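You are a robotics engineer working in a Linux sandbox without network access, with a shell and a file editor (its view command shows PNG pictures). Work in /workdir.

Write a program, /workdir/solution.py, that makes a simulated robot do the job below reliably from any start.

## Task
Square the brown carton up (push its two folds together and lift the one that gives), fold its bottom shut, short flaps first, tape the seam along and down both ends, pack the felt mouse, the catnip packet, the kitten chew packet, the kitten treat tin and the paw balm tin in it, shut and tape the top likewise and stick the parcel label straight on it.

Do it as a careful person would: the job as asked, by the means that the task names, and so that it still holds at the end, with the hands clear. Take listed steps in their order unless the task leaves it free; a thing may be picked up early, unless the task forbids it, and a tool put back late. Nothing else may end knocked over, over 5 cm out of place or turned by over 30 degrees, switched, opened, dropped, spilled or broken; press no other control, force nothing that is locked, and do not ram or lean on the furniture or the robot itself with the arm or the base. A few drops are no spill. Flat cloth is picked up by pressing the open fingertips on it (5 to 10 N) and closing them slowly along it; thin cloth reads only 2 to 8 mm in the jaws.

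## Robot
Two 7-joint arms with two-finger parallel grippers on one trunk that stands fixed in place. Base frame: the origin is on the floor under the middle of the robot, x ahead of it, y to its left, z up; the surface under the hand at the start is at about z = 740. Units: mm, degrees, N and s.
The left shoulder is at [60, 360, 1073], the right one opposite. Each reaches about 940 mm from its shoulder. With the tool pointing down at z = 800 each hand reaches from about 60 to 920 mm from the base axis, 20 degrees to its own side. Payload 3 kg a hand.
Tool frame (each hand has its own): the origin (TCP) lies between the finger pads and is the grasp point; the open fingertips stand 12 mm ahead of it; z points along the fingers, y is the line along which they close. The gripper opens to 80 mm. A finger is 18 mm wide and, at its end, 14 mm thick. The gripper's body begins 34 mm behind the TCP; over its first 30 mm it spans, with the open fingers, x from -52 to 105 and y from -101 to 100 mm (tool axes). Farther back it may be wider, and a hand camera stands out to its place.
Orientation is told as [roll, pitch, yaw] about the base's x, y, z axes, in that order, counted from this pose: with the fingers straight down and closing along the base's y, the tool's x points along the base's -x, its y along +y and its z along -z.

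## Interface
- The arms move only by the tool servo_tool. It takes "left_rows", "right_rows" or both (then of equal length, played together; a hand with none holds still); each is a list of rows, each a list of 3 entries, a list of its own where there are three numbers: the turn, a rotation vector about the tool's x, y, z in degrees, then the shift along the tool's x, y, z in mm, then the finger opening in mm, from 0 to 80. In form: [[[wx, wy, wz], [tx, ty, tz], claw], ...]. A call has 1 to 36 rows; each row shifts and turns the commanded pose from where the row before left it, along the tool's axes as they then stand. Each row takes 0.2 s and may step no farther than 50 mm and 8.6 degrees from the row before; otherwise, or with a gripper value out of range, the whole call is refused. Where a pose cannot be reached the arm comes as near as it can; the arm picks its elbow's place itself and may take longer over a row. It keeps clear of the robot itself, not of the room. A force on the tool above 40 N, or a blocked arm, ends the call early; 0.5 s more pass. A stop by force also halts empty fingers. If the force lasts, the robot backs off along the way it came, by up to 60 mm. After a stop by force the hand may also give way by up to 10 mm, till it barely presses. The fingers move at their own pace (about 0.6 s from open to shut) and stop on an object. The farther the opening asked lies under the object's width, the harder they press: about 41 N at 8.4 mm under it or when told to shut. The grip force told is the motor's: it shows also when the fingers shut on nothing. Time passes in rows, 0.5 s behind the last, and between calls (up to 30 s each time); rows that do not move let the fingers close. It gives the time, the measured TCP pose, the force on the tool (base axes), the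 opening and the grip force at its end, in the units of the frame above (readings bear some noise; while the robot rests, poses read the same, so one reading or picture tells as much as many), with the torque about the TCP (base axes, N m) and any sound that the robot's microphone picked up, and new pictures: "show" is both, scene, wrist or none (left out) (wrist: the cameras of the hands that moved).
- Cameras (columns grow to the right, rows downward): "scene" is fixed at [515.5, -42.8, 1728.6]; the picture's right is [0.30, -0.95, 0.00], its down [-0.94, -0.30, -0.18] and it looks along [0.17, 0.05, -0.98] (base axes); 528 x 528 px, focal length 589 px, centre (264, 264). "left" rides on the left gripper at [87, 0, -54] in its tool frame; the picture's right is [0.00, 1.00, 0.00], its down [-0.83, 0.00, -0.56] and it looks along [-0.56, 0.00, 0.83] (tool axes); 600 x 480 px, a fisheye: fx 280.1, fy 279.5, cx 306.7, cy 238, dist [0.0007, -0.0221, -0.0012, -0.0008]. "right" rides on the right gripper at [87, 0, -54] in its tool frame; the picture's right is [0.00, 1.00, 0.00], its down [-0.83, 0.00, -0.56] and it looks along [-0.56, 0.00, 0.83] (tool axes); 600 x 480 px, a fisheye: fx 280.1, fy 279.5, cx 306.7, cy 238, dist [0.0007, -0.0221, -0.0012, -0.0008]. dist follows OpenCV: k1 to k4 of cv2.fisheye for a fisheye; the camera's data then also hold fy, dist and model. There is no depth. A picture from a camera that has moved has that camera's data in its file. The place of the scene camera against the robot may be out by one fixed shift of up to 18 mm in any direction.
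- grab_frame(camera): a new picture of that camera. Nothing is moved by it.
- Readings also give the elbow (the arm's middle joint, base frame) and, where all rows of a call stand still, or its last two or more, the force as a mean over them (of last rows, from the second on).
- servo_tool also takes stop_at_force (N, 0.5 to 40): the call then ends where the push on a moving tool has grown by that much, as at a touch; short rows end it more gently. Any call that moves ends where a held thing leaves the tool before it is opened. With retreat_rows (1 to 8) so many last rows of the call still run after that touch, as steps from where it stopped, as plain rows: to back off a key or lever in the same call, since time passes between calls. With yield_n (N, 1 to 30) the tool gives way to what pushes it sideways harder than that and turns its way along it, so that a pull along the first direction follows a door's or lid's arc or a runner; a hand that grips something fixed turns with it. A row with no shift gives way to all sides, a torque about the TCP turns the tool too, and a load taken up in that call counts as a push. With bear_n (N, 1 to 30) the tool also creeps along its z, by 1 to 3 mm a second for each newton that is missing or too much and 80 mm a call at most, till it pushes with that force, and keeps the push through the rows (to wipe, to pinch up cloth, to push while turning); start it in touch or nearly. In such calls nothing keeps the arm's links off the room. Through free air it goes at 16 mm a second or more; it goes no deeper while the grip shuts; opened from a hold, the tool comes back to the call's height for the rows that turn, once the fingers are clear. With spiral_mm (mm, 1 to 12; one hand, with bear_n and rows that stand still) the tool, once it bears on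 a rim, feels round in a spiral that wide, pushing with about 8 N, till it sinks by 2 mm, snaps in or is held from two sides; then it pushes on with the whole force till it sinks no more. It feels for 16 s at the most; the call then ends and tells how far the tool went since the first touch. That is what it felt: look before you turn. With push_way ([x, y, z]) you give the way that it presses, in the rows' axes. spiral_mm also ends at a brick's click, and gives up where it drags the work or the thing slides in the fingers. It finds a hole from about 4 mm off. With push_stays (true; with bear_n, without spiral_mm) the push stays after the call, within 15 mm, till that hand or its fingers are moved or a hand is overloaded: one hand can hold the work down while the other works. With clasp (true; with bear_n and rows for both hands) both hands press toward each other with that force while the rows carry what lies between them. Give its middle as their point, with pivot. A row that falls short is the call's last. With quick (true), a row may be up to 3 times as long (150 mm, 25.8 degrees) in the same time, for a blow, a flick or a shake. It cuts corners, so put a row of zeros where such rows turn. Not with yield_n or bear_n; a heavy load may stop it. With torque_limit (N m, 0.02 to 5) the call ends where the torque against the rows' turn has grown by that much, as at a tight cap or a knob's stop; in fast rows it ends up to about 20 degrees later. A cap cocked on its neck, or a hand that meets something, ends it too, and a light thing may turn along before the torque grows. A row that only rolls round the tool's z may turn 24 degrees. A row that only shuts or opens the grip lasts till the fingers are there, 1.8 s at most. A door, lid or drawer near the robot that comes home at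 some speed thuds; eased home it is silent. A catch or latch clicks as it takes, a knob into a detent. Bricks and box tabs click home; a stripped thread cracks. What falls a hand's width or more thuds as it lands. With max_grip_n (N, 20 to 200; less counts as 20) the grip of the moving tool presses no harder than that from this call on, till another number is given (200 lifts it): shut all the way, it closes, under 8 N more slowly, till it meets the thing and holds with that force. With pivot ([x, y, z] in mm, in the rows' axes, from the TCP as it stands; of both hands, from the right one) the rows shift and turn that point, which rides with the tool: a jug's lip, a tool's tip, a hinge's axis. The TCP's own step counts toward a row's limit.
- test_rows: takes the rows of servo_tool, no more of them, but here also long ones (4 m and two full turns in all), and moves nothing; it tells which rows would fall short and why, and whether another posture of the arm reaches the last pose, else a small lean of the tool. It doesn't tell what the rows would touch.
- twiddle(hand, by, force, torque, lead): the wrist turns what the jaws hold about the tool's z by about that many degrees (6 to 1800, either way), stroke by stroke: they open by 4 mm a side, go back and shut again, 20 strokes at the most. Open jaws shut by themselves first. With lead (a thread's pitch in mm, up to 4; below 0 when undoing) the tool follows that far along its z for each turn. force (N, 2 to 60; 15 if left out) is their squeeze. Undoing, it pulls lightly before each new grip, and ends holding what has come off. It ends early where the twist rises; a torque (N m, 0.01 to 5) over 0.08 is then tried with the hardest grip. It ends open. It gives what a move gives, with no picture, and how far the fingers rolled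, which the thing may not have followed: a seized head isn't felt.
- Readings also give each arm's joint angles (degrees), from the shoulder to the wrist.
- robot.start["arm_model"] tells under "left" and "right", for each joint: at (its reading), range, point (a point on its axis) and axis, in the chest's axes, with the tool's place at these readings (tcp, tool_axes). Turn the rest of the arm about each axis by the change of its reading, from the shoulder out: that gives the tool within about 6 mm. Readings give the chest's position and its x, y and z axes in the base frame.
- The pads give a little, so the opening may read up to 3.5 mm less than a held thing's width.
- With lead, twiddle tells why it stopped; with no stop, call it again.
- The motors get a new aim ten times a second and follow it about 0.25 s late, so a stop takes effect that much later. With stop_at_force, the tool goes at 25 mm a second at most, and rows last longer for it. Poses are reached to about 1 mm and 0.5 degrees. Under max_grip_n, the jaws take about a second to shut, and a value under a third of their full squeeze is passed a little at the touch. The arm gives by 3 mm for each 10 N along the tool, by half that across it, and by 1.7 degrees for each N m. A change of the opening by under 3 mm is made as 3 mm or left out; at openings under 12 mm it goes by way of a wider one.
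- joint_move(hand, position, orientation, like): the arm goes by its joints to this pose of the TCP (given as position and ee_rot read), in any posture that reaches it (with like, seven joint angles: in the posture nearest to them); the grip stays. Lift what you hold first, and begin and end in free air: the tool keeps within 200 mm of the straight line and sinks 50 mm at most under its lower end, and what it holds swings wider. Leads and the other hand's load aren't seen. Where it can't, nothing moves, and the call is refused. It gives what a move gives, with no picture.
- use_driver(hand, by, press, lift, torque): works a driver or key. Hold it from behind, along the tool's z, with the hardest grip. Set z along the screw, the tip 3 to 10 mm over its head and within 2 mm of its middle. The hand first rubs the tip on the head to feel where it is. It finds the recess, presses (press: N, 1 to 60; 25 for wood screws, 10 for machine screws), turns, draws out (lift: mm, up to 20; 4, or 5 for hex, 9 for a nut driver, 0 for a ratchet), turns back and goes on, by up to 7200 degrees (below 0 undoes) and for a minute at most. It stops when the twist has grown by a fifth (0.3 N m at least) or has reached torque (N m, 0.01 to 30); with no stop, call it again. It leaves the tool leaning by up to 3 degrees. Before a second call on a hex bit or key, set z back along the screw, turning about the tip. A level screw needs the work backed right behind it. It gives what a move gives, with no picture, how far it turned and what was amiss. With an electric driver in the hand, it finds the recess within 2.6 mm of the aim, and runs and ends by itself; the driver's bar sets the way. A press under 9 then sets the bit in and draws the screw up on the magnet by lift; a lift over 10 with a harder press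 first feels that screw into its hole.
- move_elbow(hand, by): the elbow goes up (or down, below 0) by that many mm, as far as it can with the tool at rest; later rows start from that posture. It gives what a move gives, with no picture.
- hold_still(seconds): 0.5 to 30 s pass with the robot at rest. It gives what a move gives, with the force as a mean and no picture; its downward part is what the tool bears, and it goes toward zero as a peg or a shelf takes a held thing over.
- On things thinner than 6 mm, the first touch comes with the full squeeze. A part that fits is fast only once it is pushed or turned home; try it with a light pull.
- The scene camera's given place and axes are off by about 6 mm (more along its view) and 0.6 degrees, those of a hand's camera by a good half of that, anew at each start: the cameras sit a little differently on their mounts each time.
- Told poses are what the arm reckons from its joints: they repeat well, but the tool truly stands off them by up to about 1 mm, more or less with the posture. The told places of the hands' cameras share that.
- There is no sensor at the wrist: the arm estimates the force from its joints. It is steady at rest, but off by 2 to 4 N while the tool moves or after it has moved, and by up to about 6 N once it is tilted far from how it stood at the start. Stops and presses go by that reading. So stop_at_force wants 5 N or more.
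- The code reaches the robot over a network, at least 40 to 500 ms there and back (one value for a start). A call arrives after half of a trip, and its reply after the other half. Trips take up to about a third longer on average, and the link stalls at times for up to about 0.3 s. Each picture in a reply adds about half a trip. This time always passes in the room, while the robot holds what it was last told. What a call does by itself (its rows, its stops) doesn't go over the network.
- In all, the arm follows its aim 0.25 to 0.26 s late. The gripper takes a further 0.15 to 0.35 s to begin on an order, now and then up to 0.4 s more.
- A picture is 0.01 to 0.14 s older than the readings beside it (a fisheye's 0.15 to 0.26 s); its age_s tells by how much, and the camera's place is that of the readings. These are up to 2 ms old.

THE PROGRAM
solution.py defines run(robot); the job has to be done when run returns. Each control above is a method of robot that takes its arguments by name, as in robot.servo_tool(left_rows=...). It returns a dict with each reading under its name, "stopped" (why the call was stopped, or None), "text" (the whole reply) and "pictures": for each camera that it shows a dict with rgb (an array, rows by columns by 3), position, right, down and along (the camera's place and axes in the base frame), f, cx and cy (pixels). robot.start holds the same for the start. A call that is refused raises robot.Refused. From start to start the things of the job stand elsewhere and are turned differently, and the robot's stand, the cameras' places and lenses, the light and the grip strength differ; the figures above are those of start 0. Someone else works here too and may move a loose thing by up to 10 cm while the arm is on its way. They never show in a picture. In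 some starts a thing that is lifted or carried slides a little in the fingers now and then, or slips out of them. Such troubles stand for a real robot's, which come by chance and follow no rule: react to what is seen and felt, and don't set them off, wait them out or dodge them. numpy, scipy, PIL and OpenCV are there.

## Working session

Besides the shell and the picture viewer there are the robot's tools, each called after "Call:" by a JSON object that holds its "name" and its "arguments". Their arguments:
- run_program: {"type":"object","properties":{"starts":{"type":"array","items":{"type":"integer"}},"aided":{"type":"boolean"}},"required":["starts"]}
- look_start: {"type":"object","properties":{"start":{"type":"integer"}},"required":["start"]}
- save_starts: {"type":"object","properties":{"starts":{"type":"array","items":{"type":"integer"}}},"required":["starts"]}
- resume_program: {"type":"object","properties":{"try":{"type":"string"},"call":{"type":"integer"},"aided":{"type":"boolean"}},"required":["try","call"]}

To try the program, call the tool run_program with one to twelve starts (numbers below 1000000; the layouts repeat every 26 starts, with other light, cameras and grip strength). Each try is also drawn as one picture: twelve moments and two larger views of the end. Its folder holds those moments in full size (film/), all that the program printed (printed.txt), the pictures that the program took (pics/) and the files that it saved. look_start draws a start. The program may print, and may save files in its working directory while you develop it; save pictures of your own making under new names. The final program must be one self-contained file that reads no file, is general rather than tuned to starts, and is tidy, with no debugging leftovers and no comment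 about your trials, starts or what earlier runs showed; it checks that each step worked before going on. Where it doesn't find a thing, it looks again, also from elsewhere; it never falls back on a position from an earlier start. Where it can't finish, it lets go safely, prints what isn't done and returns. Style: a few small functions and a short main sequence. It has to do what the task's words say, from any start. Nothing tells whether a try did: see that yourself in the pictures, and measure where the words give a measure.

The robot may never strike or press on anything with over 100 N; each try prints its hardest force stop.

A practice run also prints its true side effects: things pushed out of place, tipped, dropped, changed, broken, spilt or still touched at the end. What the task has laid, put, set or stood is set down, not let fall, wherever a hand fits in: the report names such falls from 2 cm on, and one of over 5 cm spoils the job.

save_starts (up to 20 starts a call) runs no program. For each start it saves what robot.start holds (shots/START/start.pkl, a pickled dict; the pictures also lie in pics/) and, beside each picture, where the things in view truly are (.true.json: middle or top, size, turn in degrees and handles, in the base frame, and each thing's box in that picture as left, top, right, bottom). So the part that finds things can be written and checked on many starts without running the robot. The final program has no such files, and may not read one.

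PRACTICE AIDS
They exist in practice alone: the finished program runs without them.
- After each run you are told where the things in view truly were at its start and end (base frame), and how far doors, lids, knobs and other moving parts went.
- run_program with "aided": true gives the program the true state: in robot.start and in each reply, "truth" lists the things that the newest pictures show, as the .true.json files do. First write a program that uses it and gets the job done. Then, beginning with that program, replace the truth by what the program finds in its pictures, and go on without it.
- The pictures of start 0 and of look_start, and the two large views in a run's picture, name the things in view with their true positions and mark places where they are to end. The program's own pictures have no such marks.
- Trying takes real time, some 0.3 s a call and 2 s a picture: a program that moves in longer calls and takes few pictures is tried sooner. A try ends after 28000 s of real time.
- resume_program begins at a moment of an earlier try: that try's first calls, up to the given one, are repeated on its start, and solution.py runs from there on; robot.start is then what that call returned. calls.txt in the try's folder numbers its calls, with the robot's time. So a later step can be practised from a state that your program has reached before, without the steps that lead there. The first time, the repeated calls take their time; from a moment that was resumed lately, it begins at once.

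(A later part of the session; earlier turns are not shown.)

```bash
cd /workdir && cat src/a_base.py && cat src/z_main.py
```

```text
"""Square up a flat carton, shut and tape its bottom, pack five goods, shut and tape its top and label it.

The hands' cameras find every thing. Each step checks its own result and raises Trouble if it did not work;
the hands then draw back, and the step starts anew from what they see. The main sequence is run(), at the end.
"""
import warnings
from collections import namedtuple
from contextlib import suppress
from functools import cache, partial
from types import SimpleNamespace

import cv2
import numpy as np
from scipy.ndimage import gaussian_filter1d
from scipy.spatial.transform import Rotation

warnings.filterwarnings('ignore', 'Gimbal lock')  # Any set of angles will do for a level tool.

# Poses are 4x4 matrices; lengths are in mm, angles in degrees.
X, Y, Z = np.eye(3)
HANDS = ('left', 'right')
SHOULDER = {'left': np.array([60, 360, 1073]), 'right': np.array([60, -360, 1073])}
TABLE = 740.0
FREE = 32  # The length of a row in free air.


class Trouble(Exception):
    """A step did not work."""


def sin(a):
    return np.sin(np.radians(a))


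def cos(a):
    return np.cos(np.radians(a))


def unit(v):
    return np.asarray(v, float) / np.linalg.norm(v)


def frame(point=(0, 0, 0), axes=np.eye(3)):
    pose = np.eye(4)
    pose[:3, :3], pose[:3, 3] = axes, point
    return pose


def shift(x=0.0, y=0.0, z=0.0):
    return frame((x, y, z))


def turn(axis, angle):
    return frame(axes=Rotation.from_rotvec(unit(axis) * angle, degrees=True).as_matrix())


def level(x, y, z, yaw):
    return shift(x, y, z) @ turn(Z, yaw)


def heading(pose):
    return np.degrees(np.arctan2(pose[1, 0], pose[0, 0]))


def apply(pose, points):
    return np.asarray(points, float) @ pose[:3, :3].T + pose[:3, 3]


def inverse(pose):
    return np.linalg.inv(pose)


def along(base, x=0.0, y=0.0, z=0.0):
    """A shift along the axes of `base`."""
    return frame(base[:3, :3] @ (x, y, z))


def swing(pose):
    return Rotation.from_matrix(pose[:3, :3]).as_rotvec(degrees=True)


def between(a, b, part):
    turned = Rotation.from_rotvec(swing(inverse(a) @ b) * part, degrees=True).as_matrix()
    return frame(a[:3, 3] + (b[:3, 3] - a[:3, 3]) * part, a[:3, :3] @ turned)


def hand(point, pointing=-Z, camera=-X, touch=(0, 0, 0)):
    """The tool pose that puts the tool's own point `touch` at `point`."""
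    z = unit(pointing)
    x = unit(camera - z * (z @ camera))
    return frame(point, np.column_stack([x, np.cross(z, x), z])) @ frame(-np.array(touch, float))


TIP, BACK_EDGE = (0, 0, 12), (-9, 0, 12)
DOWN = hand((0, 0, 0))


def overreach(h, pose):
    """By how much the wrist would lie too far from its shoulder for comfort. At full stretch it gets 9 mm farther."""
    arm = apply(inverse(pose), SHOULDER[h]) + 207 * Z
    return max(0, np.hypot(arm[2], np.hypot(*arm[:2]) - 88) - 710)


def to_shoulder(h, pose):
    return unit((SHOULDER[h] - pose[:3, 3]) * (1, 1, 0))


def within_reach(h, pose, stretch=0):
    return frame(1.1 * max(0, overreach(h, pose) - stretch) * to_shoulder(h, pose)) @ pose


def way_round(h, start, goal):
    """The poses that lead a hand to a goal with its fingers downward, turning the way round that the wrist allows."""
    stop = -55 if h == 'left' else 55
    old, new = [(heading(pose) - stop) % 360 + stop for pose in (start, goal)]
    half = level(*(start + goal)[:3, 3] / 2, (old + new) / 2) @ turn(X, 180)
    return [half, goal] if abs(new - old) > 150 else [goal]


def row_count(start, goal, step, angle):
    change = inverse(start) @ goal
    return int(max(np.linalg.norm(change[:3, 3]) / step, np.linalg.norm(swing(change)) / angle) - 1e-6) + 1


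def servo_row(start, goal):
    change = inverse(start[0]) @ goal[0]
    return [swing(change).tolist(), change[:3, 3].tolist(), float(goal[1])]


class Arms:
    """Moves the hands along poses and keeps the newest readings."""

    def __init__(self, robot):
        self.robot, self.last = robot, dict(robot.start)
        self.claw = {h: min(80.0, self.last[h + '_width']) for h in HANDS}
        self.aim = {h: self.pose(h) for h in HANDS}
        self.camera_offset = {h: np.zeros(3) for h in HANDS}
        self.heard = ''  # DEV

    def pose(self, h):
        axes = Rotation.from_euler('xyz', self.last[h + '_ee_rot'], degrees=True).as_matrix()
        return frame(self.last[h + '_position'], axes) @ DOWN

    def force(self, h):
        return np.array(self.last[h + '_wrist_force'])

    def width(self, h):
        return self.last[h + '_width']

    def holds(self, h):
        return self.width(h) > self.claw[h] + 1.5

    def call(self, control, **arguments):
        try:
            reply = getattr(self.robot, control)(**arguments)
        except self.robot.Refused as why:
            raise Trouble('the robot refused a move: %s' % why)
        self.last.update(reply)
        self.heard += ''.join(line for line in reply['text'].split('\n') if line.startswith('heard'))  # DEV
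        note(self, reply)  # DEV
        return reply

    def move(self, step=FREE, angle=8, feel=None, grip=None, **ways):
        """Lead each named hand through its list of poses, or of (pose, opening), in step with the other.

        With `feel` the move ends at a touch of that force, and True tells so."""
        ways = {h: way if isinstance(way, list) else [way] for h, way in ways.items()}
        track = {h: [(self.aim[h], self.claw[h])] for h in ways}
        for i in range(max(map(len, ways.values()))):
            goal = {h: way[min(i, len(way) - 1)] for h, way in ways.items()}
            goal = {h: g if isinstance(g, tuple) else (g, track[h][-1][1]) for h, g in goal.items()}
            count = max(row_count(track[h][-1][0], goal[h][0], step, angle) for h in ways)
            for h in ways:
                start = track[h][-1][0]
                track[h] += [(between(start, goal[h][0], (k + 1) / count), goal[h][1]) for k in range(count)]
        options = {name: value for name, value in (('stop_at_force', feel), ('max_grip_n', grip)) if value}
        for first in range(0, len(track[next(iter(ways))]) - 1, 36):
            for h in ways:
                part = track[h][first:first + 37]
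                options[h + '_rows'] = list(map(servo_row, part, part[1:]))
                self.aim[h], self.claw[h] = part[-1]
            reply = self.call('servo_tool', **options)
            if reply['stopped'] or 'short by' in reply['text']:
                self.aim.update({h: self.pose(h) for h in (HANDS if reply['stopped'] else ways)})
                if feel and reply['stopped']:
                    return True
                raise Trouble(reply['stopped'] or 'a pose was out of reach')
        return False

    def go(self, step=FREE, **ways):
        """Move through free air; there the readings tell where the hands are really aimed."""
        self.move(step, **ways)
        for h in ways:
            self.aim[h] = frame(self.pose(h)[:3, 3], between(self.aim[h], self.pose(h), 0.5)[:3, :3])

    def travel(self, h, pose, opening=None, step=FREE):
        opening = self.claw[h] if opening is None else opening
        self.go(step, **{h: [(p, opening) for p in way_round(h, self.aim[h], pose)]})

    def nudge(self, step=FREE, **offsets):
        self.move(step, **{h: frame(offset) @ self.aim[h] for h, offset in offsets.items()})

    def touch(self, h, reach, press=0.0):
        """Sink slowly by `reach` at the most, till the hand meets something, and then by `press` more."""
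        if not self.move(1.5, feel=5, **{h: shift(z=-reach) @ self.aim[h]}):
            raise Trouble('the hand met nothing where it should have')
        if press:
            self.nudge(2, **{h: -press * Z})

    def jaws(self, h, opening, grip=None):
        """Open or shut a hand, wait for the fingers to come to rest and tell how far apart they are."""
        for _ in range(5):
            before = self.width(h)
            self.move(grip=grip, **{h: (self.aim[h], opening)})
            if abs(self.width(h) - before) < 0.5 or abs(self.width(h) - opening) < 0.7:
                break
        return self.width(h)

    def jump(self, h, pose, posture):
        """Go through free air by the joints, into the posture nearest to the given one."""
        angles = Rotation.from_matrix((pose @ DOWN)[:3, :3]).as_euler('xyz', degrees=True)
        self.call('joint_move', hand=h, position=pose[:3, 3].tolist(), orientation=angles.tolist(), like=list(posture))
        self.aim[h] = self.pose(h)


def survey(arms, work):
    """Calibrate the cameras, and find the label, the tape gun and what else stands about."""
    arms.go(**{h: (frame((*arms.aim[h][:2, 3], 1060), arms.aim[h][:3, :3]), 80) for h in HANDS})
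    first = {h: calibrate(arms, h) for h in HANDS}
    arms.go(left=OVER_FEEDER, right=OVER_GUN)
    for h in HANDS:
        arms.camera_offset[h] = max(first[h], calibrate(arms, h), key=lambda found: found[1])[0]
    print('  cal', arms.camera_offset)  # DEV
    work.label, work.gun = see_label(arms), see_gun(arms)
    work.blocks = [goods_board(work.label), gun_board(work.gun)] + things_about(arms, GOODS, work.label)


def raise_hand(arms, h):
    back = arms.aim[h] @ shift(z=-50 * (not arms.holds(h)))
    with suppress(Trouble):
        arms.go(20, **{h: [back, shift(z=max(0, 1080 - back[2, 3])) @ back]})


def let_go(arms, work, h):
    for _ in range(2):
        if h == 'right' and has_gun(arms):
            raise_hand(arms, h)
            with suppress(Trouble):
                put_gun_back(arms, work.gun)
    if arms.holds(h):
        arms.move(5, feel=6, **{h: shift(z=TABLE + 14 - arms.aim[h][2, 3]) @ arms.aim[h]})
    if arms.holds(h) or arms.claw[h] < 1:
        arms.jaws(h, min(80, arms.width(h) + 14))


def draw_back(arms, work):
    """Take the load off the hands, set down what they hold and bring them up to either side."""
    arms.aim = {h: arms.pose(h) for h in HANDS}
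    with suppress(Trouble):
        arms.nudge(3, **{h: 12 * unit(arms.force(h)) if np.linalg.norm(arms.force(h)) > 5 else 0 * Z for h in HANDS})
    if has_gun(arms):  # The tape tears off while the other hand still holds the carton.
        off_seam = max(0, 160 + (inverse(PLACE) @ arms.aim['right'])[1, 3])
        for pose in (arms.aim['right'] @ shift(z=-off_seam), GUN_ASIDE):
            with suppress(Trouble):
                arms.go(15, right=pose)
    for h in sorted(HANDS, key=lambda h: (arms.holds(h), -arms.aim[h][2, 3])):
        for _ in range(2):
            with suppress(Trouble):
                let_go(arms, work, h)
        raise_hand(arms, h)
        with suppress(Trouble):
            arms.jump(h, hand((600, 380 if h == 'left' else -380, 1100)), POSTURE['down'])


def insist(arms, work, name, step):
    """Do a step; after a mishap the hands draw back and it starts anew from what they then see."""
    for _ in range(7):
        checkpoint(arms, work, name)  # DEV
        try:
            step(arms, work)
            return True
        except Trouble as why:
            fail(arms, why)  # DEV
            print('While trying to %s: %s.' % (name, why))
            draw_back(arms, work)
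            if any(map(arms.holds, HANDS)):
                break
    return False


def run(robot):
    arms, work = Arms(robot), SimpleNamespace(touched=set())
    steps = [('look round', survey),
             ('square the carton up', square_up),
             ('stand it bottom up', stand_bottom_up),
             ('shut and tape its bottom', shut_and_tape),
             ('lay it over', lay_on_end_wall),
             ('stand it upright', stand_upright),
             *[('pack the ' + good.name, partial(pack, good)) for good in GOODS],
             ('shut and tape its top', shut_and_tape),
             ('stick the label on', label_box)]
    while steps and insist(arms, work, *steps[0]):
        steps.pop(0)
    if steps:
        print('Not done: %s.' % ', '.join(name for name, _ in steps))
    else:
        draw_back(arms, work)
        print('The parcel is done.')
```

```bash
cd /workdir && cat src/b_eyes.py && cat src/dev.py && cat rs.py lp.py k50.py b.sh
```

```text
# Seeing. A model is a function of a few numbers that gives a thing's edges and the blocks that may hide them.
# A block is a frame with half sizes.
def grid(*sides):
    return np.stack(np.meshgrid(*sides, indexing='ij'), -1).reshape(-1, len(sides))


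TABLE_TOP = grid(range(440, 1040, 2), range(-640, 560, 2), (TABLE,)).reshape(300, -1, 3)
CORNERS = grid((-1, 1), (-1, 1), (-1, 1))
BLOCK_EDGES = np.array([(a, b) for a in CORNERS for b in CORNERS if (b - a).sum() == np.abs(b - a).sum() == 2])


def solid(*blocks):
    return np.vstack([apply(middle, BLOCK_EDGES * half) for middle, half in blocks]), blocks


def ring(middle, radius, step=20):
    points = apply(middle, [(radius * cos(a), radius * sin(a), 0) for a in range(0, 361, step)])
    return np.stack([points[:-1], points[1:]], 1)


def gap(points, blocks):
    """How near the points come to any of the blocks; below 0 they are inside one."""
    outside = [np.abs(apply(inverse(middle), points)) - half for middle, half in blocks]
    return min((np.linalg.norm(np.maximum(out, 0), axis=1) + np.minimum(out.max(1), 0)).min() for out in outside)


def hand_outline(pose, opening):
    out = opening / 2 + 14
    fingers = grid((-9, 9), (-out, -out + 14, out - 14, out), (12, -10))
    knuckles = grid((-9, 9), (-out - 10, out + 10), (-20,))
    body = grid((-31, 0, 31), np.linspace(-102, 102, 13), (-34, -60, -90))
    camera = grid((-60, 74, 108), (-15, 15), (-41, -75))
    wrist = grid((-50, 0, 50), (-50, 0, 50), (-113, -160, -210))
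    return apply(pose, np.vstack([fingers, knuckles, body, camera, wrist]))


class View:
    """A picture of a hand's fisheye camera, which sits `offset` from its told place (tool axes)."""

    def __init__(self, picture, tool, offset=np.zeros(3)):
        self.lens, self.centre = picture, np.array([picture['cx'], picture['cy']])
        u, _, v = np.linalg.svd([picture['right'], picture['down'], picture['along']])
        self.axes, self.place = u @ v, picture['position'] + tool[:3, :3] @ offset
        self.tone = cv2.GaussianBlur(np.log(np.ascontiguousarray(picture['rgb'], np.float32) + 10), (0, 0), 0.7)

    def project(self, points):
        x, y, z = np.moveaxis((points - self.place) @ self.axes.T, -1, 0)
        radius = np.hypot(x, y) + 1e-9
        angle = np.minimum(np.arctan2(radius, z), 1.6)
        scale = angle * np.polyval([*self.lens['dist'][::-1], 1], angle ** 2) / radius
        return self.centre + np.stack([self.lens['f'] * x * scale, self.lens['fy'] * y * scale], -1)

    def sees(self, points, blocks=()):
        pixels = self.project(points)
        seen = (np.linalg.norm(pixels - self.centre, axis=-1) < 285) & (4 < pixels[..., 1]) & (pixels[..., 1] < 405)
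        for middle, half in blocks:
            eye = apply(inverse(middle), self.place)
            way = apply(inverse(middle), points) - eye + 1e-9
            near, far = np.sort([(side * (np.array(half) - 0.1) - eye) / way for side in (-1, 1)], axis=0)
            seen &= ~((near.max(-1) < far.min(-1)) & (near.max(-1) < 1))
        return seen

    def tones(self, points):
        return sample(self.tone, self.project(points))

    def pale(self, points):
        """Whether the points look much paler than the picture as a whole."""
        return np.median(self.tones(points)[:, 2]) > np.median(self.tone[100:400, 150:450, 2]) + 0.4

    def tints(self, points):
        return self.tones(points) @ ((1, 0), (-1, -1), (0, 1))

    def shows(self, colour, points, ground=TABLE_TOP[::6, ::6]):
        """A colour is the least and the most of red and of blue over green, counted from the tint of the ground."""
        tints = self.tints(points) - np.median(self.tints(ground)[self.sees(ground)], axis=0)
        return ((colour[0] < tints) & (tints < colour[1])).all(-1) & self.sees(points)

    def patches(self, colour, z):
        """The patches of a colour at a height over the table, largest first: x, y, direction, length and width."""
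        mask = np.uint8(self.shows(colour, TABLE_TOP + (z - TABLE) * Z))
        for step, size in ((cv2.MORPH_CLOSE, 9), (cv2.MORPH_OPEN, 7)):
            mask = cv2.morphologyEx(mask, step, cv2.getStructuringElement(cv2.MORPH_ELLIPSE, (size, size)))
        found, (outlines, _) = [], cv2.findContours(mask, cv2.RETR_EXTERNAL, cv2.CHAIN_APPROX_NONE)
        for outline in sorted(outlines, key=cv2.contourArea, reverse=True):
            (column, row), sides, angle = cv2.minAreaRect(outline)
            direction = 90 * (sides[0] > sides[1]) - angle
            found.append((440 + 2 * row, 2 * column - 640, direction, 2 * max(sides), 2 * min(sides)))
        return found


def sample(image, pixels):
    rows = pixels.astype(np.float32).reshape(len(pixels), -1, 2)
    values = cv2.remap(image, rows, None, cv2.INTER_LINEAR, borderMode=cv2.BORDER_REPLICATE)
    return values.reshape(*pixels.shape[:-1], 3)


def edge_profiles(views, model, numbers, spread, reach=60):
    """For each visible piece of the model's edges: how strong an edge the picture has at each distance beside it,
    and by how many pixels the piece moves for a change of each number by its spread."""
    edges, blocks = model(*numbers)
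    counts = np.round(np.linalg.norm(edges[:, 1] - edges[:, 0], axis=1) / 15 + 0.15).astype(int)
    which = np.repeat(range(len(edges)), counts)
    parts = (np.concatenate([np.arange(n) for n in counts])[:, None] + np.linspace(0.1, 0.9, 5)) / counts[which, None]

    def pieces(edges):
        return edges[which, :1] + parts[..., None] * (edges[which, 1:] - edges[which, :1])

    points, moved = pieces(edges), np.array([pieces(model(*numbers + step)[0])[:, 2] for step in np.diag(spread) / 20])
    profiles, slopes = [np.zeros((0, 2 * reach + 1))], [np.zeros((0, len(numbers)))]
    for view in views:
        pixels = view.project(points)
        run = pixels[:, -1] - pixels[:, 0]
        length = np.linalg.norm(run, axis=1)
        seen = view.sees(points[:, 2], blocks) & (length > 4)
        if seen.any():
            normal = run[seen, ::-1] * (1, -1) / length[seen, None]
            across = np.arange(-reach - 1, reach + 2)[:, None] * normal[:, None, None]
            strips = sample(view.tone, pixels[seen, :, None] + across).mean(1)
            contrast = np.linalg.norm(strips[:, 2:] - strips[:, :-2], axis=2)
            profiles.append(contrast / (contrast + 0.12))
            slopes.append(20 * np.einsum('kpi,pi->pk', view.project(moved[:, seen]) - pixels[seen, 2], normal))
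    return np.vstack(profiles), np.vstack(slopes)


def fit(views, model, guess, spread, scales=(1, 0.5, 0.25, 0.1)):
    """The numbers near `guess` at which the model's edges lie best on those in the pictures, and how well they do."""
    numbers, spread, chance = np.array(guess, float), np.array(spread, float), np.random.default_rng(0)
    fewest = max(4, len(model(*numbers)[0]) / 3)
    for scale in scales:
        profiles, slopes = edge_profiles(views, model, numbers, spread)
        if len(profiles) < fewest:
            return numbers, 0.0
        rows, reach = np.arange(len(profiles)) * profiles.shape[1], profiles.shape[1] // 2
        profiles -= gaussian_filter1d(profiles, 6)
        middle, width = np.zeros(len(numbers)), np.full(len(numbers), float(scale))
        for _ in range(8):
            soft = gaussian_filter1d(profiles, np.clip(np.median(np.linalg.norm(slopes * width, axis=1)) / 4, 0.5, 2.5))
            steps = middle + width * chance.normal(size=(1000, len(numbers)))
            places = np.clip(np.rint(steps @ slopes.T).astype(int), -reach, reach) + reach + rows
            scores = soft.take(places).mean(1) - 0.002 * (((numbers - guess) / spread + steps) ** 2).sum(1)
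            best = steps[np.argsort(-scores)[:30]]
            middle, width = best.mean(0), 0.2 * width + 0.9 * best.std(0)
        numbers = numbers + middle * spread
    return numbers, scores.max()


def best_fit(views, model, guesses, spread):
    rough = max((fit(views, model, guess, spread, (1, 0.4)) for guess in guesses), key=lambda found: found[1])
    return fit(views, model, rough[0], np.array(spread) / 3)


def around(guess, offsets):
    return guess + np.pad(offsets, ((0, 0), (0, len(guess) - 3)))


def locate(views, model, guesses, spread, sure, loose=True):
    """Fit a model whose first numbers are x, y and yaw. Unless a loose thing surely is near a guess, search afar."""
    def search(offsets, spread):
        return best_fit(views, model, np.vstack([around(guess, offsets) for guess in guesses]), spread)

    found = search(np.vstack([CORNERS[[0, 3, 5, 6]], [0, 0, 0]]) * spread[:3], spread)
    if loose and found[1] < sure:
        steps = range(-90, 91, 45)
        wide = search(grid(steps, steps, (-16, 0, 16)), (20, 20, 7, *spread[3:]))
        print('   wide search', found, wide)  # DEV
        found = wide if wide[1] > 1.2 * found[1] else found
    QUALITY[0] = found[1]  # DEV
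    return found[0] if found[1] > 0.7 * sure else None


def look(arms, h):
    return View(arms.call('grab_frame', camera=h)['pictures'][h], arms.pose(h), arms.camera_offset[h])


def find(arms, name, finder, free, busy=()):
    """What `finder` makes of the hands' views; if it finds nothing, the free hands look again from elsewhere."""
    home = {h: arms.aim[h] for h in free}
    for offset in ((0, 0, 0), (-30, 0, 40), (30, 0, 70)):
        if any(offset):
            arms.go(**{h: frame(offset) @ home[h] for h in free})
        found = finder([look(arms, h) for h in free + busy])
        report(arms, name, found)  # DEV
        if found is not None:
            if any(offset):
                arms.go(**home)
            return found
    raise Trouble('the %s cannot be found' % name)


def home_in(thing, hover, see, place=lambda thing: thing):
    """Hover at a thing until a look from there finds it unmoved."""
    for _ in range(4):
        hover(thing)
        before, thing = thing, see(thing)
        if np.linalg.norm((place(thing) - place(before))[:3, 3]) < 12:
            return thing
    raise Trouble('a thing does not stay where it is')


def calibrate(arms, h):
    """Tell where a camera really sits from where it sees the dark pads of its open jaws."""
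    corners = [(9, 40.5, 8.6), (9, 49, 8.6), (9, 49, 1.5), (9, 49, -5.6), (0.5, 49, -5.6), (-7, 49, -5.6)]
    edges = np.array([np.array(pair) * (1, side, 1) for pair in zip(corners, corners[1:]) for side in (1, -1)])
    view = View(arms.call('grab_frame', camera=h)['pictures'][h], arms.pose(h))
    return best_fit([view], lambda *offset: (apply(arms.pose(h), edges - offset), ()), 4 * CORNERS, (4, 4, 4))


import pickle, warnings, sys, traceback, builtins
warnings.simplefilter('ignore')
np.set_printoptions(precision=1, suppress=True, linewidth=200)
TIGHT = {}; COUNT = [0]; SAVED = [0]; QUALITY = [0]; FITS = []; SEEN = {'truth': {}, 'pics': {}, 'poses': {}}
LOG = open('log.txt', 'w')
def print(*a, loud=False):
    builtins.print(*a, file=LOG, flush=True)
    if loud or str(a[0]).startswith(('Not done', 'The parcel')): builtins.print(*a)
def note(a, rep):
    COUNT[0] += 1
    if rep.get('pictures'):
        SEEN['truth'].update({e['name']: e for e in rep.get('truth', [])})
        for h, p in rep['pictures'].items(): SEEN['pics'][h] = dict(p, rgb=cv2.imencode('.png', p['rgb'])[1]); SEEN['poses'][h] = a.pose(h) if h in HANDS else None
    for h in HANDS:
        q = np.array(a.last[h + '_joint angles']); m = np.minimum(q - (-164, -99, -164, 6, -164, -33, -209), (164, 99, 164, 174, 164, 179, 119) - q)
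        key = (h, m.argmin()) if m.min() < 8 else None
        if key and key != TIGHT.get(h): print('   #%d tight %s' % (COUNT[0], h), q.round().astype(int), [f.name for f in traceback.extract_stack() if f.name not in ('call', 'move', 'go', 'note', 'nudge', 'to')][-1])
        TIGHT[h] = key
    e = a.last['left_elbow']
    if e[1] > 610 and e[2] < 1260: print('   #%d low elbow' % COUNT[0], e)
    for l in rep.get('text', '').split('\n'):
        if l.strip() and not l.startswith(('clock', 'left_', 'right_', 'chest', 'stops so far', 'left joints', 'right joints', 'hardest press', 'heard: rip', 'taken')) and '.png' not in l and 'as much as was asked' not in l: print('   #%d NOTE' % COUNT[0], l[:200])
def show(a, tag='', hs=HANDS, q=False):
    print(tag, '#%d t=%.0f' % (COUNT[0], a.last['clock']), *['%s%s F%s w%.0f%s' % (h[0], a.pose(h)[:3, 3], a.force(h), a.width(h), ' q%s' % np.round(a.last[h + '_joint angles']).astype(int) if q else '') for h in hs])
def tbox(T):
    c = T['brown carton']; yaw = (c['yaw'] + 90) % 180 - 90; F = level(*c['centre'], yaw)
    W = {k.split()[2]: apply(inverse(F), e['centre']) for k, e in T.items() if k.endswith('wall')}
    if 'back' in W: sk = np.degrees(np.arcsin(W['back'][0] / 170))
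    elif W: w = next(iter(W.values())); sk = np.degrees(np.arcsin((w[0] - np.sign(w[0]) * 111.8) / 85))
    else: sk = 0
    return np.array([*apply(F, (85 * sin(sk), 85 * cos(sk) + 1.8, 0))[:2], yaw, sk])
def tflaps(T):
    return ' '.join('%s%d' % (''.join(w[0] for w in k.split()[2:4]), e['now']) for k, e in sorted(T.items()) if k.endswith('flap') and 'now' in e)
def report(a, name, found):
    T = SEEN['truth']; SAVED[0] += 1; err = ''
    if hasattr(found, 'top'): found = found.top
    if found is not None and np.ndim(found) == 2: found = np.array(spot(found))
    try:
        if name == 'carton': err = '%s %s' % (found[:4] - tbox(T), tflaps(T))
        elif name == 'lying carton': c = T['brown carton']; err = found[:3] - (*c['centre'][:2], c['yaw'] + 90)
        elif name == 'carton on its end': err = left_flap_tip(on_end_wall(*found), found[3], found[2])[:3, 3] + 43.3 * X - T['brown carton back top flap']['centre']
        elif name == 'tape gun': g = T['blue tape gun']; err = (level(*found[:2], 0, found[2]) @ shift(-141.5, 50.5))[:2, 3] - g['centre'][:2]
        elif name.startswith('label'): err = found[:2] - T['parcel label']['centre'][:2]
        elif name in T: err = found[:2] - T[name]['centre'][:2]
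    except Exception: pass
    print('SEE %d #%d t=%.0f %s %s q%.2f err %s' % (SAVED[0], COUNT[0], a.last['clock'], name, found, QUALITY[0], err), *(sorted(FITS, key=lambda f: -f[4])[:2] if name.endswith(('tin', 'packet')) else ()), 'tilt %d' % T[name]['tilt'] if T.get(name, {}).get('tilt') else ''); FITS.clear()
    pickle.dump(dict(SEEN, tag=name, found=found, offset=a.camera_offset, width={h: a.width(h) for h in HANDS}), open('v%03d_%s.pkl' % (SAVED[0], name.split()[-1]), 'wb'))
    LAST[0] = T; QUALITY[0] = 0
    for k in SEEN: SEEN[k] = {}
LAST = [{}]
def packed(a, box):
    print('   packed', *['%s%s y%d t%d' % (g.name.split()[-2], apply(inverse(box), LAST[0][g.name]['centre']).round(), LAST[0][g.name]['yaw'], LAST[0][g.name].get('tilt', 0)) for g in GOODS if g.name in LAST[0] and LAST[0][g.name]['centre'][1] < 50])
def fail(a, why):
    print('FAILED #%d t=%.0f' % (COUNT[0], a.last['clock']), str(why)[:90], '|', ' < '.join('%s:%d' % (f.name, f.lineno) for f in traceback.extract_tb(why.__traceback__)[:0:-1]), loud=True)
    show(a, 'end', q=True)
    for cam in HANDS + ('scene',): a.call('grab_frame', camera=cam)
    report(a, 'failed', None)
def peek(a, tag, cams=('scene',)):
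    for c in cams: a.call('grab_frame', camera=c)
    T = SEEN['truth']
    if 'brown carton' not in T: return report(a, tag, None)
    box = tbox(T); L = T.get('parcel label')
    print('peek', tag, box, L and (apply(inverse(level(*box[:2], 834.3, box[2])), L['centre']), L['yaw'] - box[2] + 90, L.get('tilt')), *['%s F%s w%.1f' % (h[0], a.force(h), a.width(h)) for h in HANDS], loud=tag == 'labelled')
    report(a, tag, None)
def checkpoint(a, work, name):
    state = {k: tuple(v) if isinstance(v, tuple) else v for k, v in vars(work).items()}
    pickle.dump((name, state, a.camera_offset, a.claw), open('ck%d.pkl' % COUNT[0], 'wb')); print('STEP #%d t=%.0f %s' % (COUNT[0], a.last['clock'], name))
#!/usr/bin/env python3
# rs.py run count [extra.py] -> solution.py that goes on from that step's checkpoint
import sys,base64,os
d=open('runs/%s/ck%s.pkl'%(sys.argv[1].replace('_','_start'),sys.argv[2]),'rb').read()
s=open('src/z_main.py').read()
s=s.replace('range(7)','range(%s)'%os.environ.get('T','7'))
s=s.replace("    while steps and insist","""    import base64; name, state, arms.camera_offset, arms.claw = pickle.loads(base64.b64decode(%r))
    vars(work).update(state)
    if 'carton' in state: work.carton = Carton(*state['carton'])
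    if 'tube' in state: work.tube = Tube(*state['tube'])
    steps = steps[[n for n, _ in steps].index(name):][:%s]
    while steps and insist"""%(base64.b64encode(d),os.environ.get('N','99')))
if len(sys.argv)>3: s+='\n'+open(sys.argv[3]).read()
open('t_x.py','w').write(s); os.system('sh b.sh t_x.py')
import pickle, cv2, numpy as np, glob
def lp(f):
    d = pickle.load(open(f, 'rb'))
    for k, p in d['pics'].items():
        p['rgb'] = cv2.imdecode(p['rgb'], 1)
    return d
import sys; from lp import *
exec(open('/tmp/after.py').read())
np.set_printoptions(precision=2,suppress=True,linewidth=220)
for f in sys.argv[1:]:
    d=lp(f); look=lambda a,h: View(d['pics']['right'],d['poses']['right'],d['offset']['right'])
    print(f[5:],gun_seat(SimpleNamespace(pose=lambda h:d['poses']['right'])))
cat src/a_base.py src/dev.py $(ls src/[b-y]_*.py) ${1:-src/z_main.py} > solution.py; python3 -c "import ast;ast.parse(open('solution.py').read())"
```

```bash
cd /workdir && cat src/d_tape.py
```

```text
# The tape gun. Its frame lies in its roller: x toward the nose, y toward the roll.
GUN_GRIP = hand((-186, 33.5, -9), X * sin(12) - Z * cos(12), -X)
HUB, HANDLE, TAIL = np.array([(-102.5, 59, 25), (-229.5, 34.5, 0), (-282, 33.5, 11)])
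GUN_ON_BOARD, GUN_WEIGHT, GIVE = 779.0, 3.0, 0.3
END = HALF_L + CARD / 2
BLUE = ((-2, 0.6), (-0.36, 2))
GUN_ASIDE = PLACE @ shift(-20, -200, 1010) @ turn(Y, 90) @ turn(X, 90) @ GUN_GRIP
OVER_GUN = hand((700, -430, 1000))


def gun_model(z, x, y, yaw):
    gun = level(x, y, z, yaw)
    edges, blocks = solid((gun @ frame(HANDLE), (64, 10, 13)))
    rings = ring(gun @ frame(HUB - Z), 55), ring(gun @ frame(HUB), 37.5), ring(gun @ shift(2.5, 1, 26), 12)
    return np.vstack([edges, *rings]), blocks


def gun_board(gun):
    return gun @ shift(-136.5, 51, -44), (170, 80, 15)


def spot_gun(view, home, near):
    """The gun on its board or, once its home there is known, on the table. Hub and handle are blue, but for glare."""
    def blueness(gun):
        hub, handle = [view.shows(BLUE, apply(gun, points)).mean() for points in blue_parts]
        return (0.2 + hub) * handle

    blue_parts = HUB + CORNERS * (22, 22, 0), HANDLE + grid(range(-56, 57, 16), (0,), (13,))
    guns = [level(*patch[:2], GUN_ON_BOARD, yaw) @ shift(*-part[:2]) for part in (HUB, HANDLE)
            for patch in view.patches(BLUE, GUN_ON_BOARD + part[2])[:3] for yaw in range(-180, 180, 3)]
    guns = near + sorted(filter(blueness, guns), key=blueness, reverse=True)[:20]
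    if not guns:
        return None
    z = GUN_ON_BOARD - 10 * (home is not None and gap([apply(guns[0], HUB) - 64 * Z], [gun_board(home)]) > 0)
    (x, y, yaw), quality = best_fit([view], partial(gun_model, z), map(spot, guns), (5, 7, 4))
    QUALITY[0] = quality  # DEV
    gun = level(x, y, z, yaw)
    return gun if quality > (0.2 if blueness(gun) > 0.1 else 0.28) else None


def see_gun(arms, home=None, near=()):
    return find(arms, 'tape gun', lambda views: spot_gun(views[0], home, list(near)), ('right',))


def seek_gun(arms, home):
    arms.jump('right', OVER_GUN, POSTURE['right gun'])
    arms.jaws('right', 55)
    return see_gun(arms, home)


def has_gun(arms):
    return arms.holds('right') and arms.width('right') > 10


def draw_gun_near(arms, gun):
    """Press on the hub of a gun that lies out of reach, leaning no more than need be, and slide it nearer."""
    def on_hub(point):
        poses = [hand(point, -Z * cos(lean) - way * sin(lean), -way, BACK_EDGE) for lean in range(4, 45, 4)]
        return min(poses, key=partial(overreach, 'right'))

    way, hold = to_shoulder('right', gun @ GUN_GRIP), arms.aim['left']
    start, end = [on_hub(apply(gun, HUB) + far * way) for far in (0, overreach('right', gun @ GUN_GRIP) + 15)]
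    arms.travel('right', frame(70 * way + 200 * Z) @ start, 44)
    arms.go(20, right=shift(z=20) @ start)
    arms.touch('right', 40, 3)
    arms.move(2, left=hold)  # The stop at the touch also eases the hand that holds the flaps down.
    show(arms, 'on hub %s' % start[:3, 3], ('right',), q=True)  # DEV
    arms.move(4, right=shift(z=(arms.aim['right'] - start)[2, 3]) @ end)
    show(arms, 'drawn', ('right',), q=True)  # DEV
    arms.nudge(right=200 * Z)
    arms.travel('right', OVER_GUN)


def gun_in_reach(arms, work, place):
    """Find the gun. To get at one that lies far off, the carton has to leave its place for a while."""
    gun = seek_gun(arms, work.gun)
    if not overreach('right', gun @ GUN_GRIP):
        return gun
    slide_carton(arms, work, PLACE @ shift(-40, 40, place[2, 3]))
    for _ in range(3):
        if overreach('right', gun @ GUN_GRIP):
            draw_gun_near(arms, gun)
            gun = seek_gun(arms, work.gun)
    slide_carton(arms, work, place)
    return seek_gun(arms, work.gun)


def gun_seat(arms):
    """How far the held gun's roller sags, going by the handle's edges, and how much of its place the handle fills."""
    def model(y, z, pitch):
        return apply(tail @ shift(0, y, z) @ turn(Y, pitch), edges), ()

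    view, tail = look(arms, 'right'), arms.pose('right') @ inverse(GUN_GRIP) @ frame(TAIL)
    edges = grid(range(0, 60, 6), (-10, 10), (0,))[:, None] + (0 * X, 6 * X)
    (y, z, pitch), _ = best_fit([view], model, CORNERS * 2, (2, 2, 2))
    points = apply(tail, grid(range(-4, 25), (-7, 0, 7), (0,)))
    red, _, blue = view.tones(points)[view.sees(points)].T
    seat = np.array([-z - TAIL[0] * sin(pitch), np.mean(red < np.maximum(blue - 0.25, np.log(30)))])
    report(arms, 'seat', np.array([y, z, pitch, seat[0], 100 * seat[1]]))  # DEV
    return seat


def keeps_seat(arms, seat):
    return (np.abs(gun_seat(arms) - seat) < (11, 0.2)).all()


def swing_gun_home(arms, home):
    """Bring the gun over its place by the joints, which unwinds the arm."""
    with suppress(Trouble):
        arms.move(20, right=within_reach('right', shift(z=1220 - arms.aim['right'][2, 3]) @ arms.aim['right']))
    arms.jump('right', shift(z=380) @ home @ GUN_GRIP, POSTURE['down'])


def take_gun(arms, gun, home):
    """Lift the gun by its handle, and tell how it sat in the fingers as they shut."""
    def above(gun, z):
        return within_reach('right', shift(z=z) @ gun @ GUN_GRIP, 5)

    def hover(gun):
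        if arms.aim['right'][2, 3] > gun[2, 3] + 150:
            arms.travel('right', above(gun, 210))
        arms.go(right=above(gun, 110))

    gun = home_in(gun, hover, lambda gun: see_gun(arms, home, [gun]))
    arms.go(right=above(gun, 50))
    arms.move(15, right=gun @ GUN_GRIP)
    if not 18 < arms.jaws('right', 0, grip=200) < 26:
        raise Trouble('the tape gun is not in the fingers')
    seat = gun_seat(arms)
    arms.move(10, right=above(gun, 60))
    arms.move(right=above(gun, 290))
    if not is_at(gun, home, 140):
        swing_gun_home(arms, home)
    return seat


def put_gun_back(arms, home):
    grip = home @ GUN_GRIP
    show(arms, 'gun away', ('right',), q=True)  # DEV
    try:
        arms.move(right=shift(z=280) @ grip)
    except Trouble:
        swing_gun_home(arms, home)
    show(arms, 'gun over', ('right',), q=True)  # DEV
    arms.move(20, right=shift(z=45) @ grip)
    arms.move(3, feel=7, right=shift(z=-2) @ grip)
    arms.jaws('right', 55)
    arms.nudge(right=150 * Z)


def roller(box, x, z, pitch, y=0):
    """The hand that holds the gun's roller at a place counted from the middle of the seam."""
    return box @ shift(x, y, CARD / 2 + z) @ turn(Y, 90 - pitch) @ turn(X, 90) @ GUN_GRIP


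def lead_roller(arms, box, *keys, step=5):
    """Lead the roller through the keys, and tell by how much it is held back from the last along the seam."""
    arms.heard = ''  # DEV
    arms.move(step, right=[roller(box, *key) for key in keys])
    back = inverse(box) @ (arms.pose('right') - arms.aim['right']) @ inverse(GUN_GRIP)
    print('  roller', np.array(keys[-1]), back[:3, 3], 'F', arms.force('right'), arms.last['right_moment'], 'w', arms.width('right'), arms.heard[6:], np.round(arms.last['right_joint angles']).astype(int))  # DEV
    return back[0, 3]


def roll_on_top(arms, box, stops, z):
    """Roll from stop to stop, and trim the roller's height for an even push. Gives the last height."""
    for x in stops:
        lead_roller(arms, box, (x, z, 0), step=8)
        push = (arms.force('right')[2] + GUN_WEIGHT + (arms.pose('right') - arms.aim['right'])[2, 3] / GIVE) / 2
        if 0 < x < 100 and push < 4:
            raise Trouble('the roller has lost the carton')
        z += np.clip((11 - push) * -GIVE, -3.5, 2)
    return z


def roll_on_wall(arms, box, side, pitch, z, last):
    """Press till the arm gives or the gun begins to prise the jaws open, and keep that up while rolling."""
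    x, width = END + 18, arms.width('right')
    free = lead_roller(arms, box, (side * x, z, pitch))
    while side * (last - z) > 0:
        back = side * (lead_roller(arms, box, (side * x, z, pitch), step=4) - free)
        firm = back > 2.8 or arms.width('right') > width + 0.5
        x, z = x - np.clip(3.8 - back, 0, 1 if firm else 2.5), z + side * (7 if firm else 0.5)
        if x < END - 8:
            raise Trouble("the roller does not meet the carton's end")
    lead_roller(arms, box, (side * x, last, pitch), step=4)
    return x


def bring_gun(arms, work, place):
    """Bring the roller behind the carton. A gun that has slid in the fingers is put back and taken anew."""
    for _ in range(3):
        seat = take_gun(arms, gun_in_reach(arms, work, place), work.gun)
        way = [roller(work.carton.frame, *key) for key in ((150, 90, 0), (138, -5, -25), (133, -38, -46))]
        arms.go(right=way[0])
        if keeps_seat(arms, seat):
            arms.go(right=way[1:])
            if keeps_seat(arms, seat):
                return
            arms.go(20, right=way[1::-1])
        print('The tape gun has slid in the fingers.')
        put_gun_back(arms, work.gun)
    raise Trouble('the tape gun does not keep its seat in the fingers')


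def tape_far_end(arms, box):
    """Roll up the far wall and onto the seam. Gives the roller's height."""
    x = roll_on_wall(arms, box, 1, -46, -38, -9)
    lead_roller(arms, box, (x + 4, 0, -46), (x + 3, 11, -46), (END, 17, -40), (END - 6, 17, -5))
    z = roll_on_top(arms, box, [END - 10] * 3 + [70], 11)
    lead_roller(arms, box, (64, z + 7, 0))
    return z


def tape_near_end(arms, box, z):
    """Roll down the near wall, while the left hand holds the carton, and tear the tape off."""
    lead_roller(arms, box, (-END + 2, z + 6, 10), (-END - 8, z + 5, 30), (-END - 18, 10, 52),
                (-END - 22, -2, 52), (-END - 22, -14, 52))
    hold = box @ hand((35, 0, CARD / 2), -Z, Y, TIP)
    try:
        arms.go(left=[shift(z=45) @ hold, shift(z=8) @ hold])
        arms.touch('left', 20, 4.5)
        show(arms, 'hold')  # DEV
        roll_on_wall(arms, box, -1, 52, -15, -42)
    finally:
        lead_roller(arms, box, (-END - 35, -42, 52), (-END - 48, -10, 40, -25), (-END - 48, 35, 24, -105), step=25)


def tape_seam(arms, work):
    """Lay one strip from the far wall to the near one. The left hand holds the flaps till the tape does."""
    box = work.carton.frame
    z = tape_far_end(arms, box)
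    way = (628 - box[0, 3]) / box[0, 0] * box[:3, 0]  # The gun can only get at the near end farther off.
    arms.nudge(4, left=way + 3 * unit(way), right=way)
    box = frame(way) @ box
    work.carton, aside = work.carton._replace(frame=box), box @ hand((30, 230, 110), -Z, Y)
    print('   expected', spot(box)); peek(arms, 'shifted', ('left',))  # DEV
    z = roll_on_top(arms, box, [56, 32], z)
    arms.nudge(10, left=30 * Z)
    arms.go(left=[box @ hand((-60, 110, 70)), aside])
    tape_near_end(arms, box, roll_on_top(arms, box, [-10, -60, -END + 6], z))
    arms.nudge(20, left=50 * Z)
    arms.go(left=aside)
    arms.go(right=roller(box, -60, 90, 0, -180))


def bare_places(arms, box):
    """Look at both ends of the carton; gives its frame and the parts of the seam that have no tape."""
    def taped(view, points, aside):
        tone = [view.tones(apply(box, points + y * Y)) for y in (-aside, aside, -55, 55)]
        yellow = [part[:, 1] - part[:, 2] for part in tone]
        print('    tape', np.minimum(*yellow[:2]) - np.minimum(*yellow[2:]) * 1)  # DEV
        return (np.minimum(*yellow[:2]) - np.minimum(*yellow[2:]) > 0.2).all()

    arms.travel('left', box @ hand((-110, 0, 70), -Z, -X), 80)
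    arms.travel('right', box @ hand((110, 0, 70), -Z, X), 80)
    box, bare = see_parcel(arms, box, HANDS), []
    for h, end, name in (('left', -1, 'near'), ('right', 1, 'far')):
        view = look(arms, h)
        if not taped(view, grid(end * np.arange(0, 101, 20), (0,), (CARD / 2,)), 9):
            bare.append('the %s half of the seam' % name)
        if not taped(view, grid((end * END,), (0,), (-12, -22, -32)), 5):
            bare.append('the %s end' % name)
    return box, bare


def shut_and_tape(arms, work):
    carton, work.carton = work.carton, work.carton._replace(flaps=(OPEN, *PART_SHUT, SHUT))
    work.carton = work.carton._replace(frame=shut_flaps(arms, carton), skew=None)
    place = taping_place(look(arms, 'right'), carton.frame[2, 3])
    print('   goal', spot(place))  # DEV
    slide_carton(arms, work, place)
    bring_gun(arms, work, place)
    tape_seam(arms, work)
    put_gun_back(arms, work.gun)
    box, bare = bare_places(arms, work.carton.frame)
    work.carton = work.carton._replace(frame=box)
    if bare:
        raise Trouble('there is no tape on ' + ' and '.join(bare))
```

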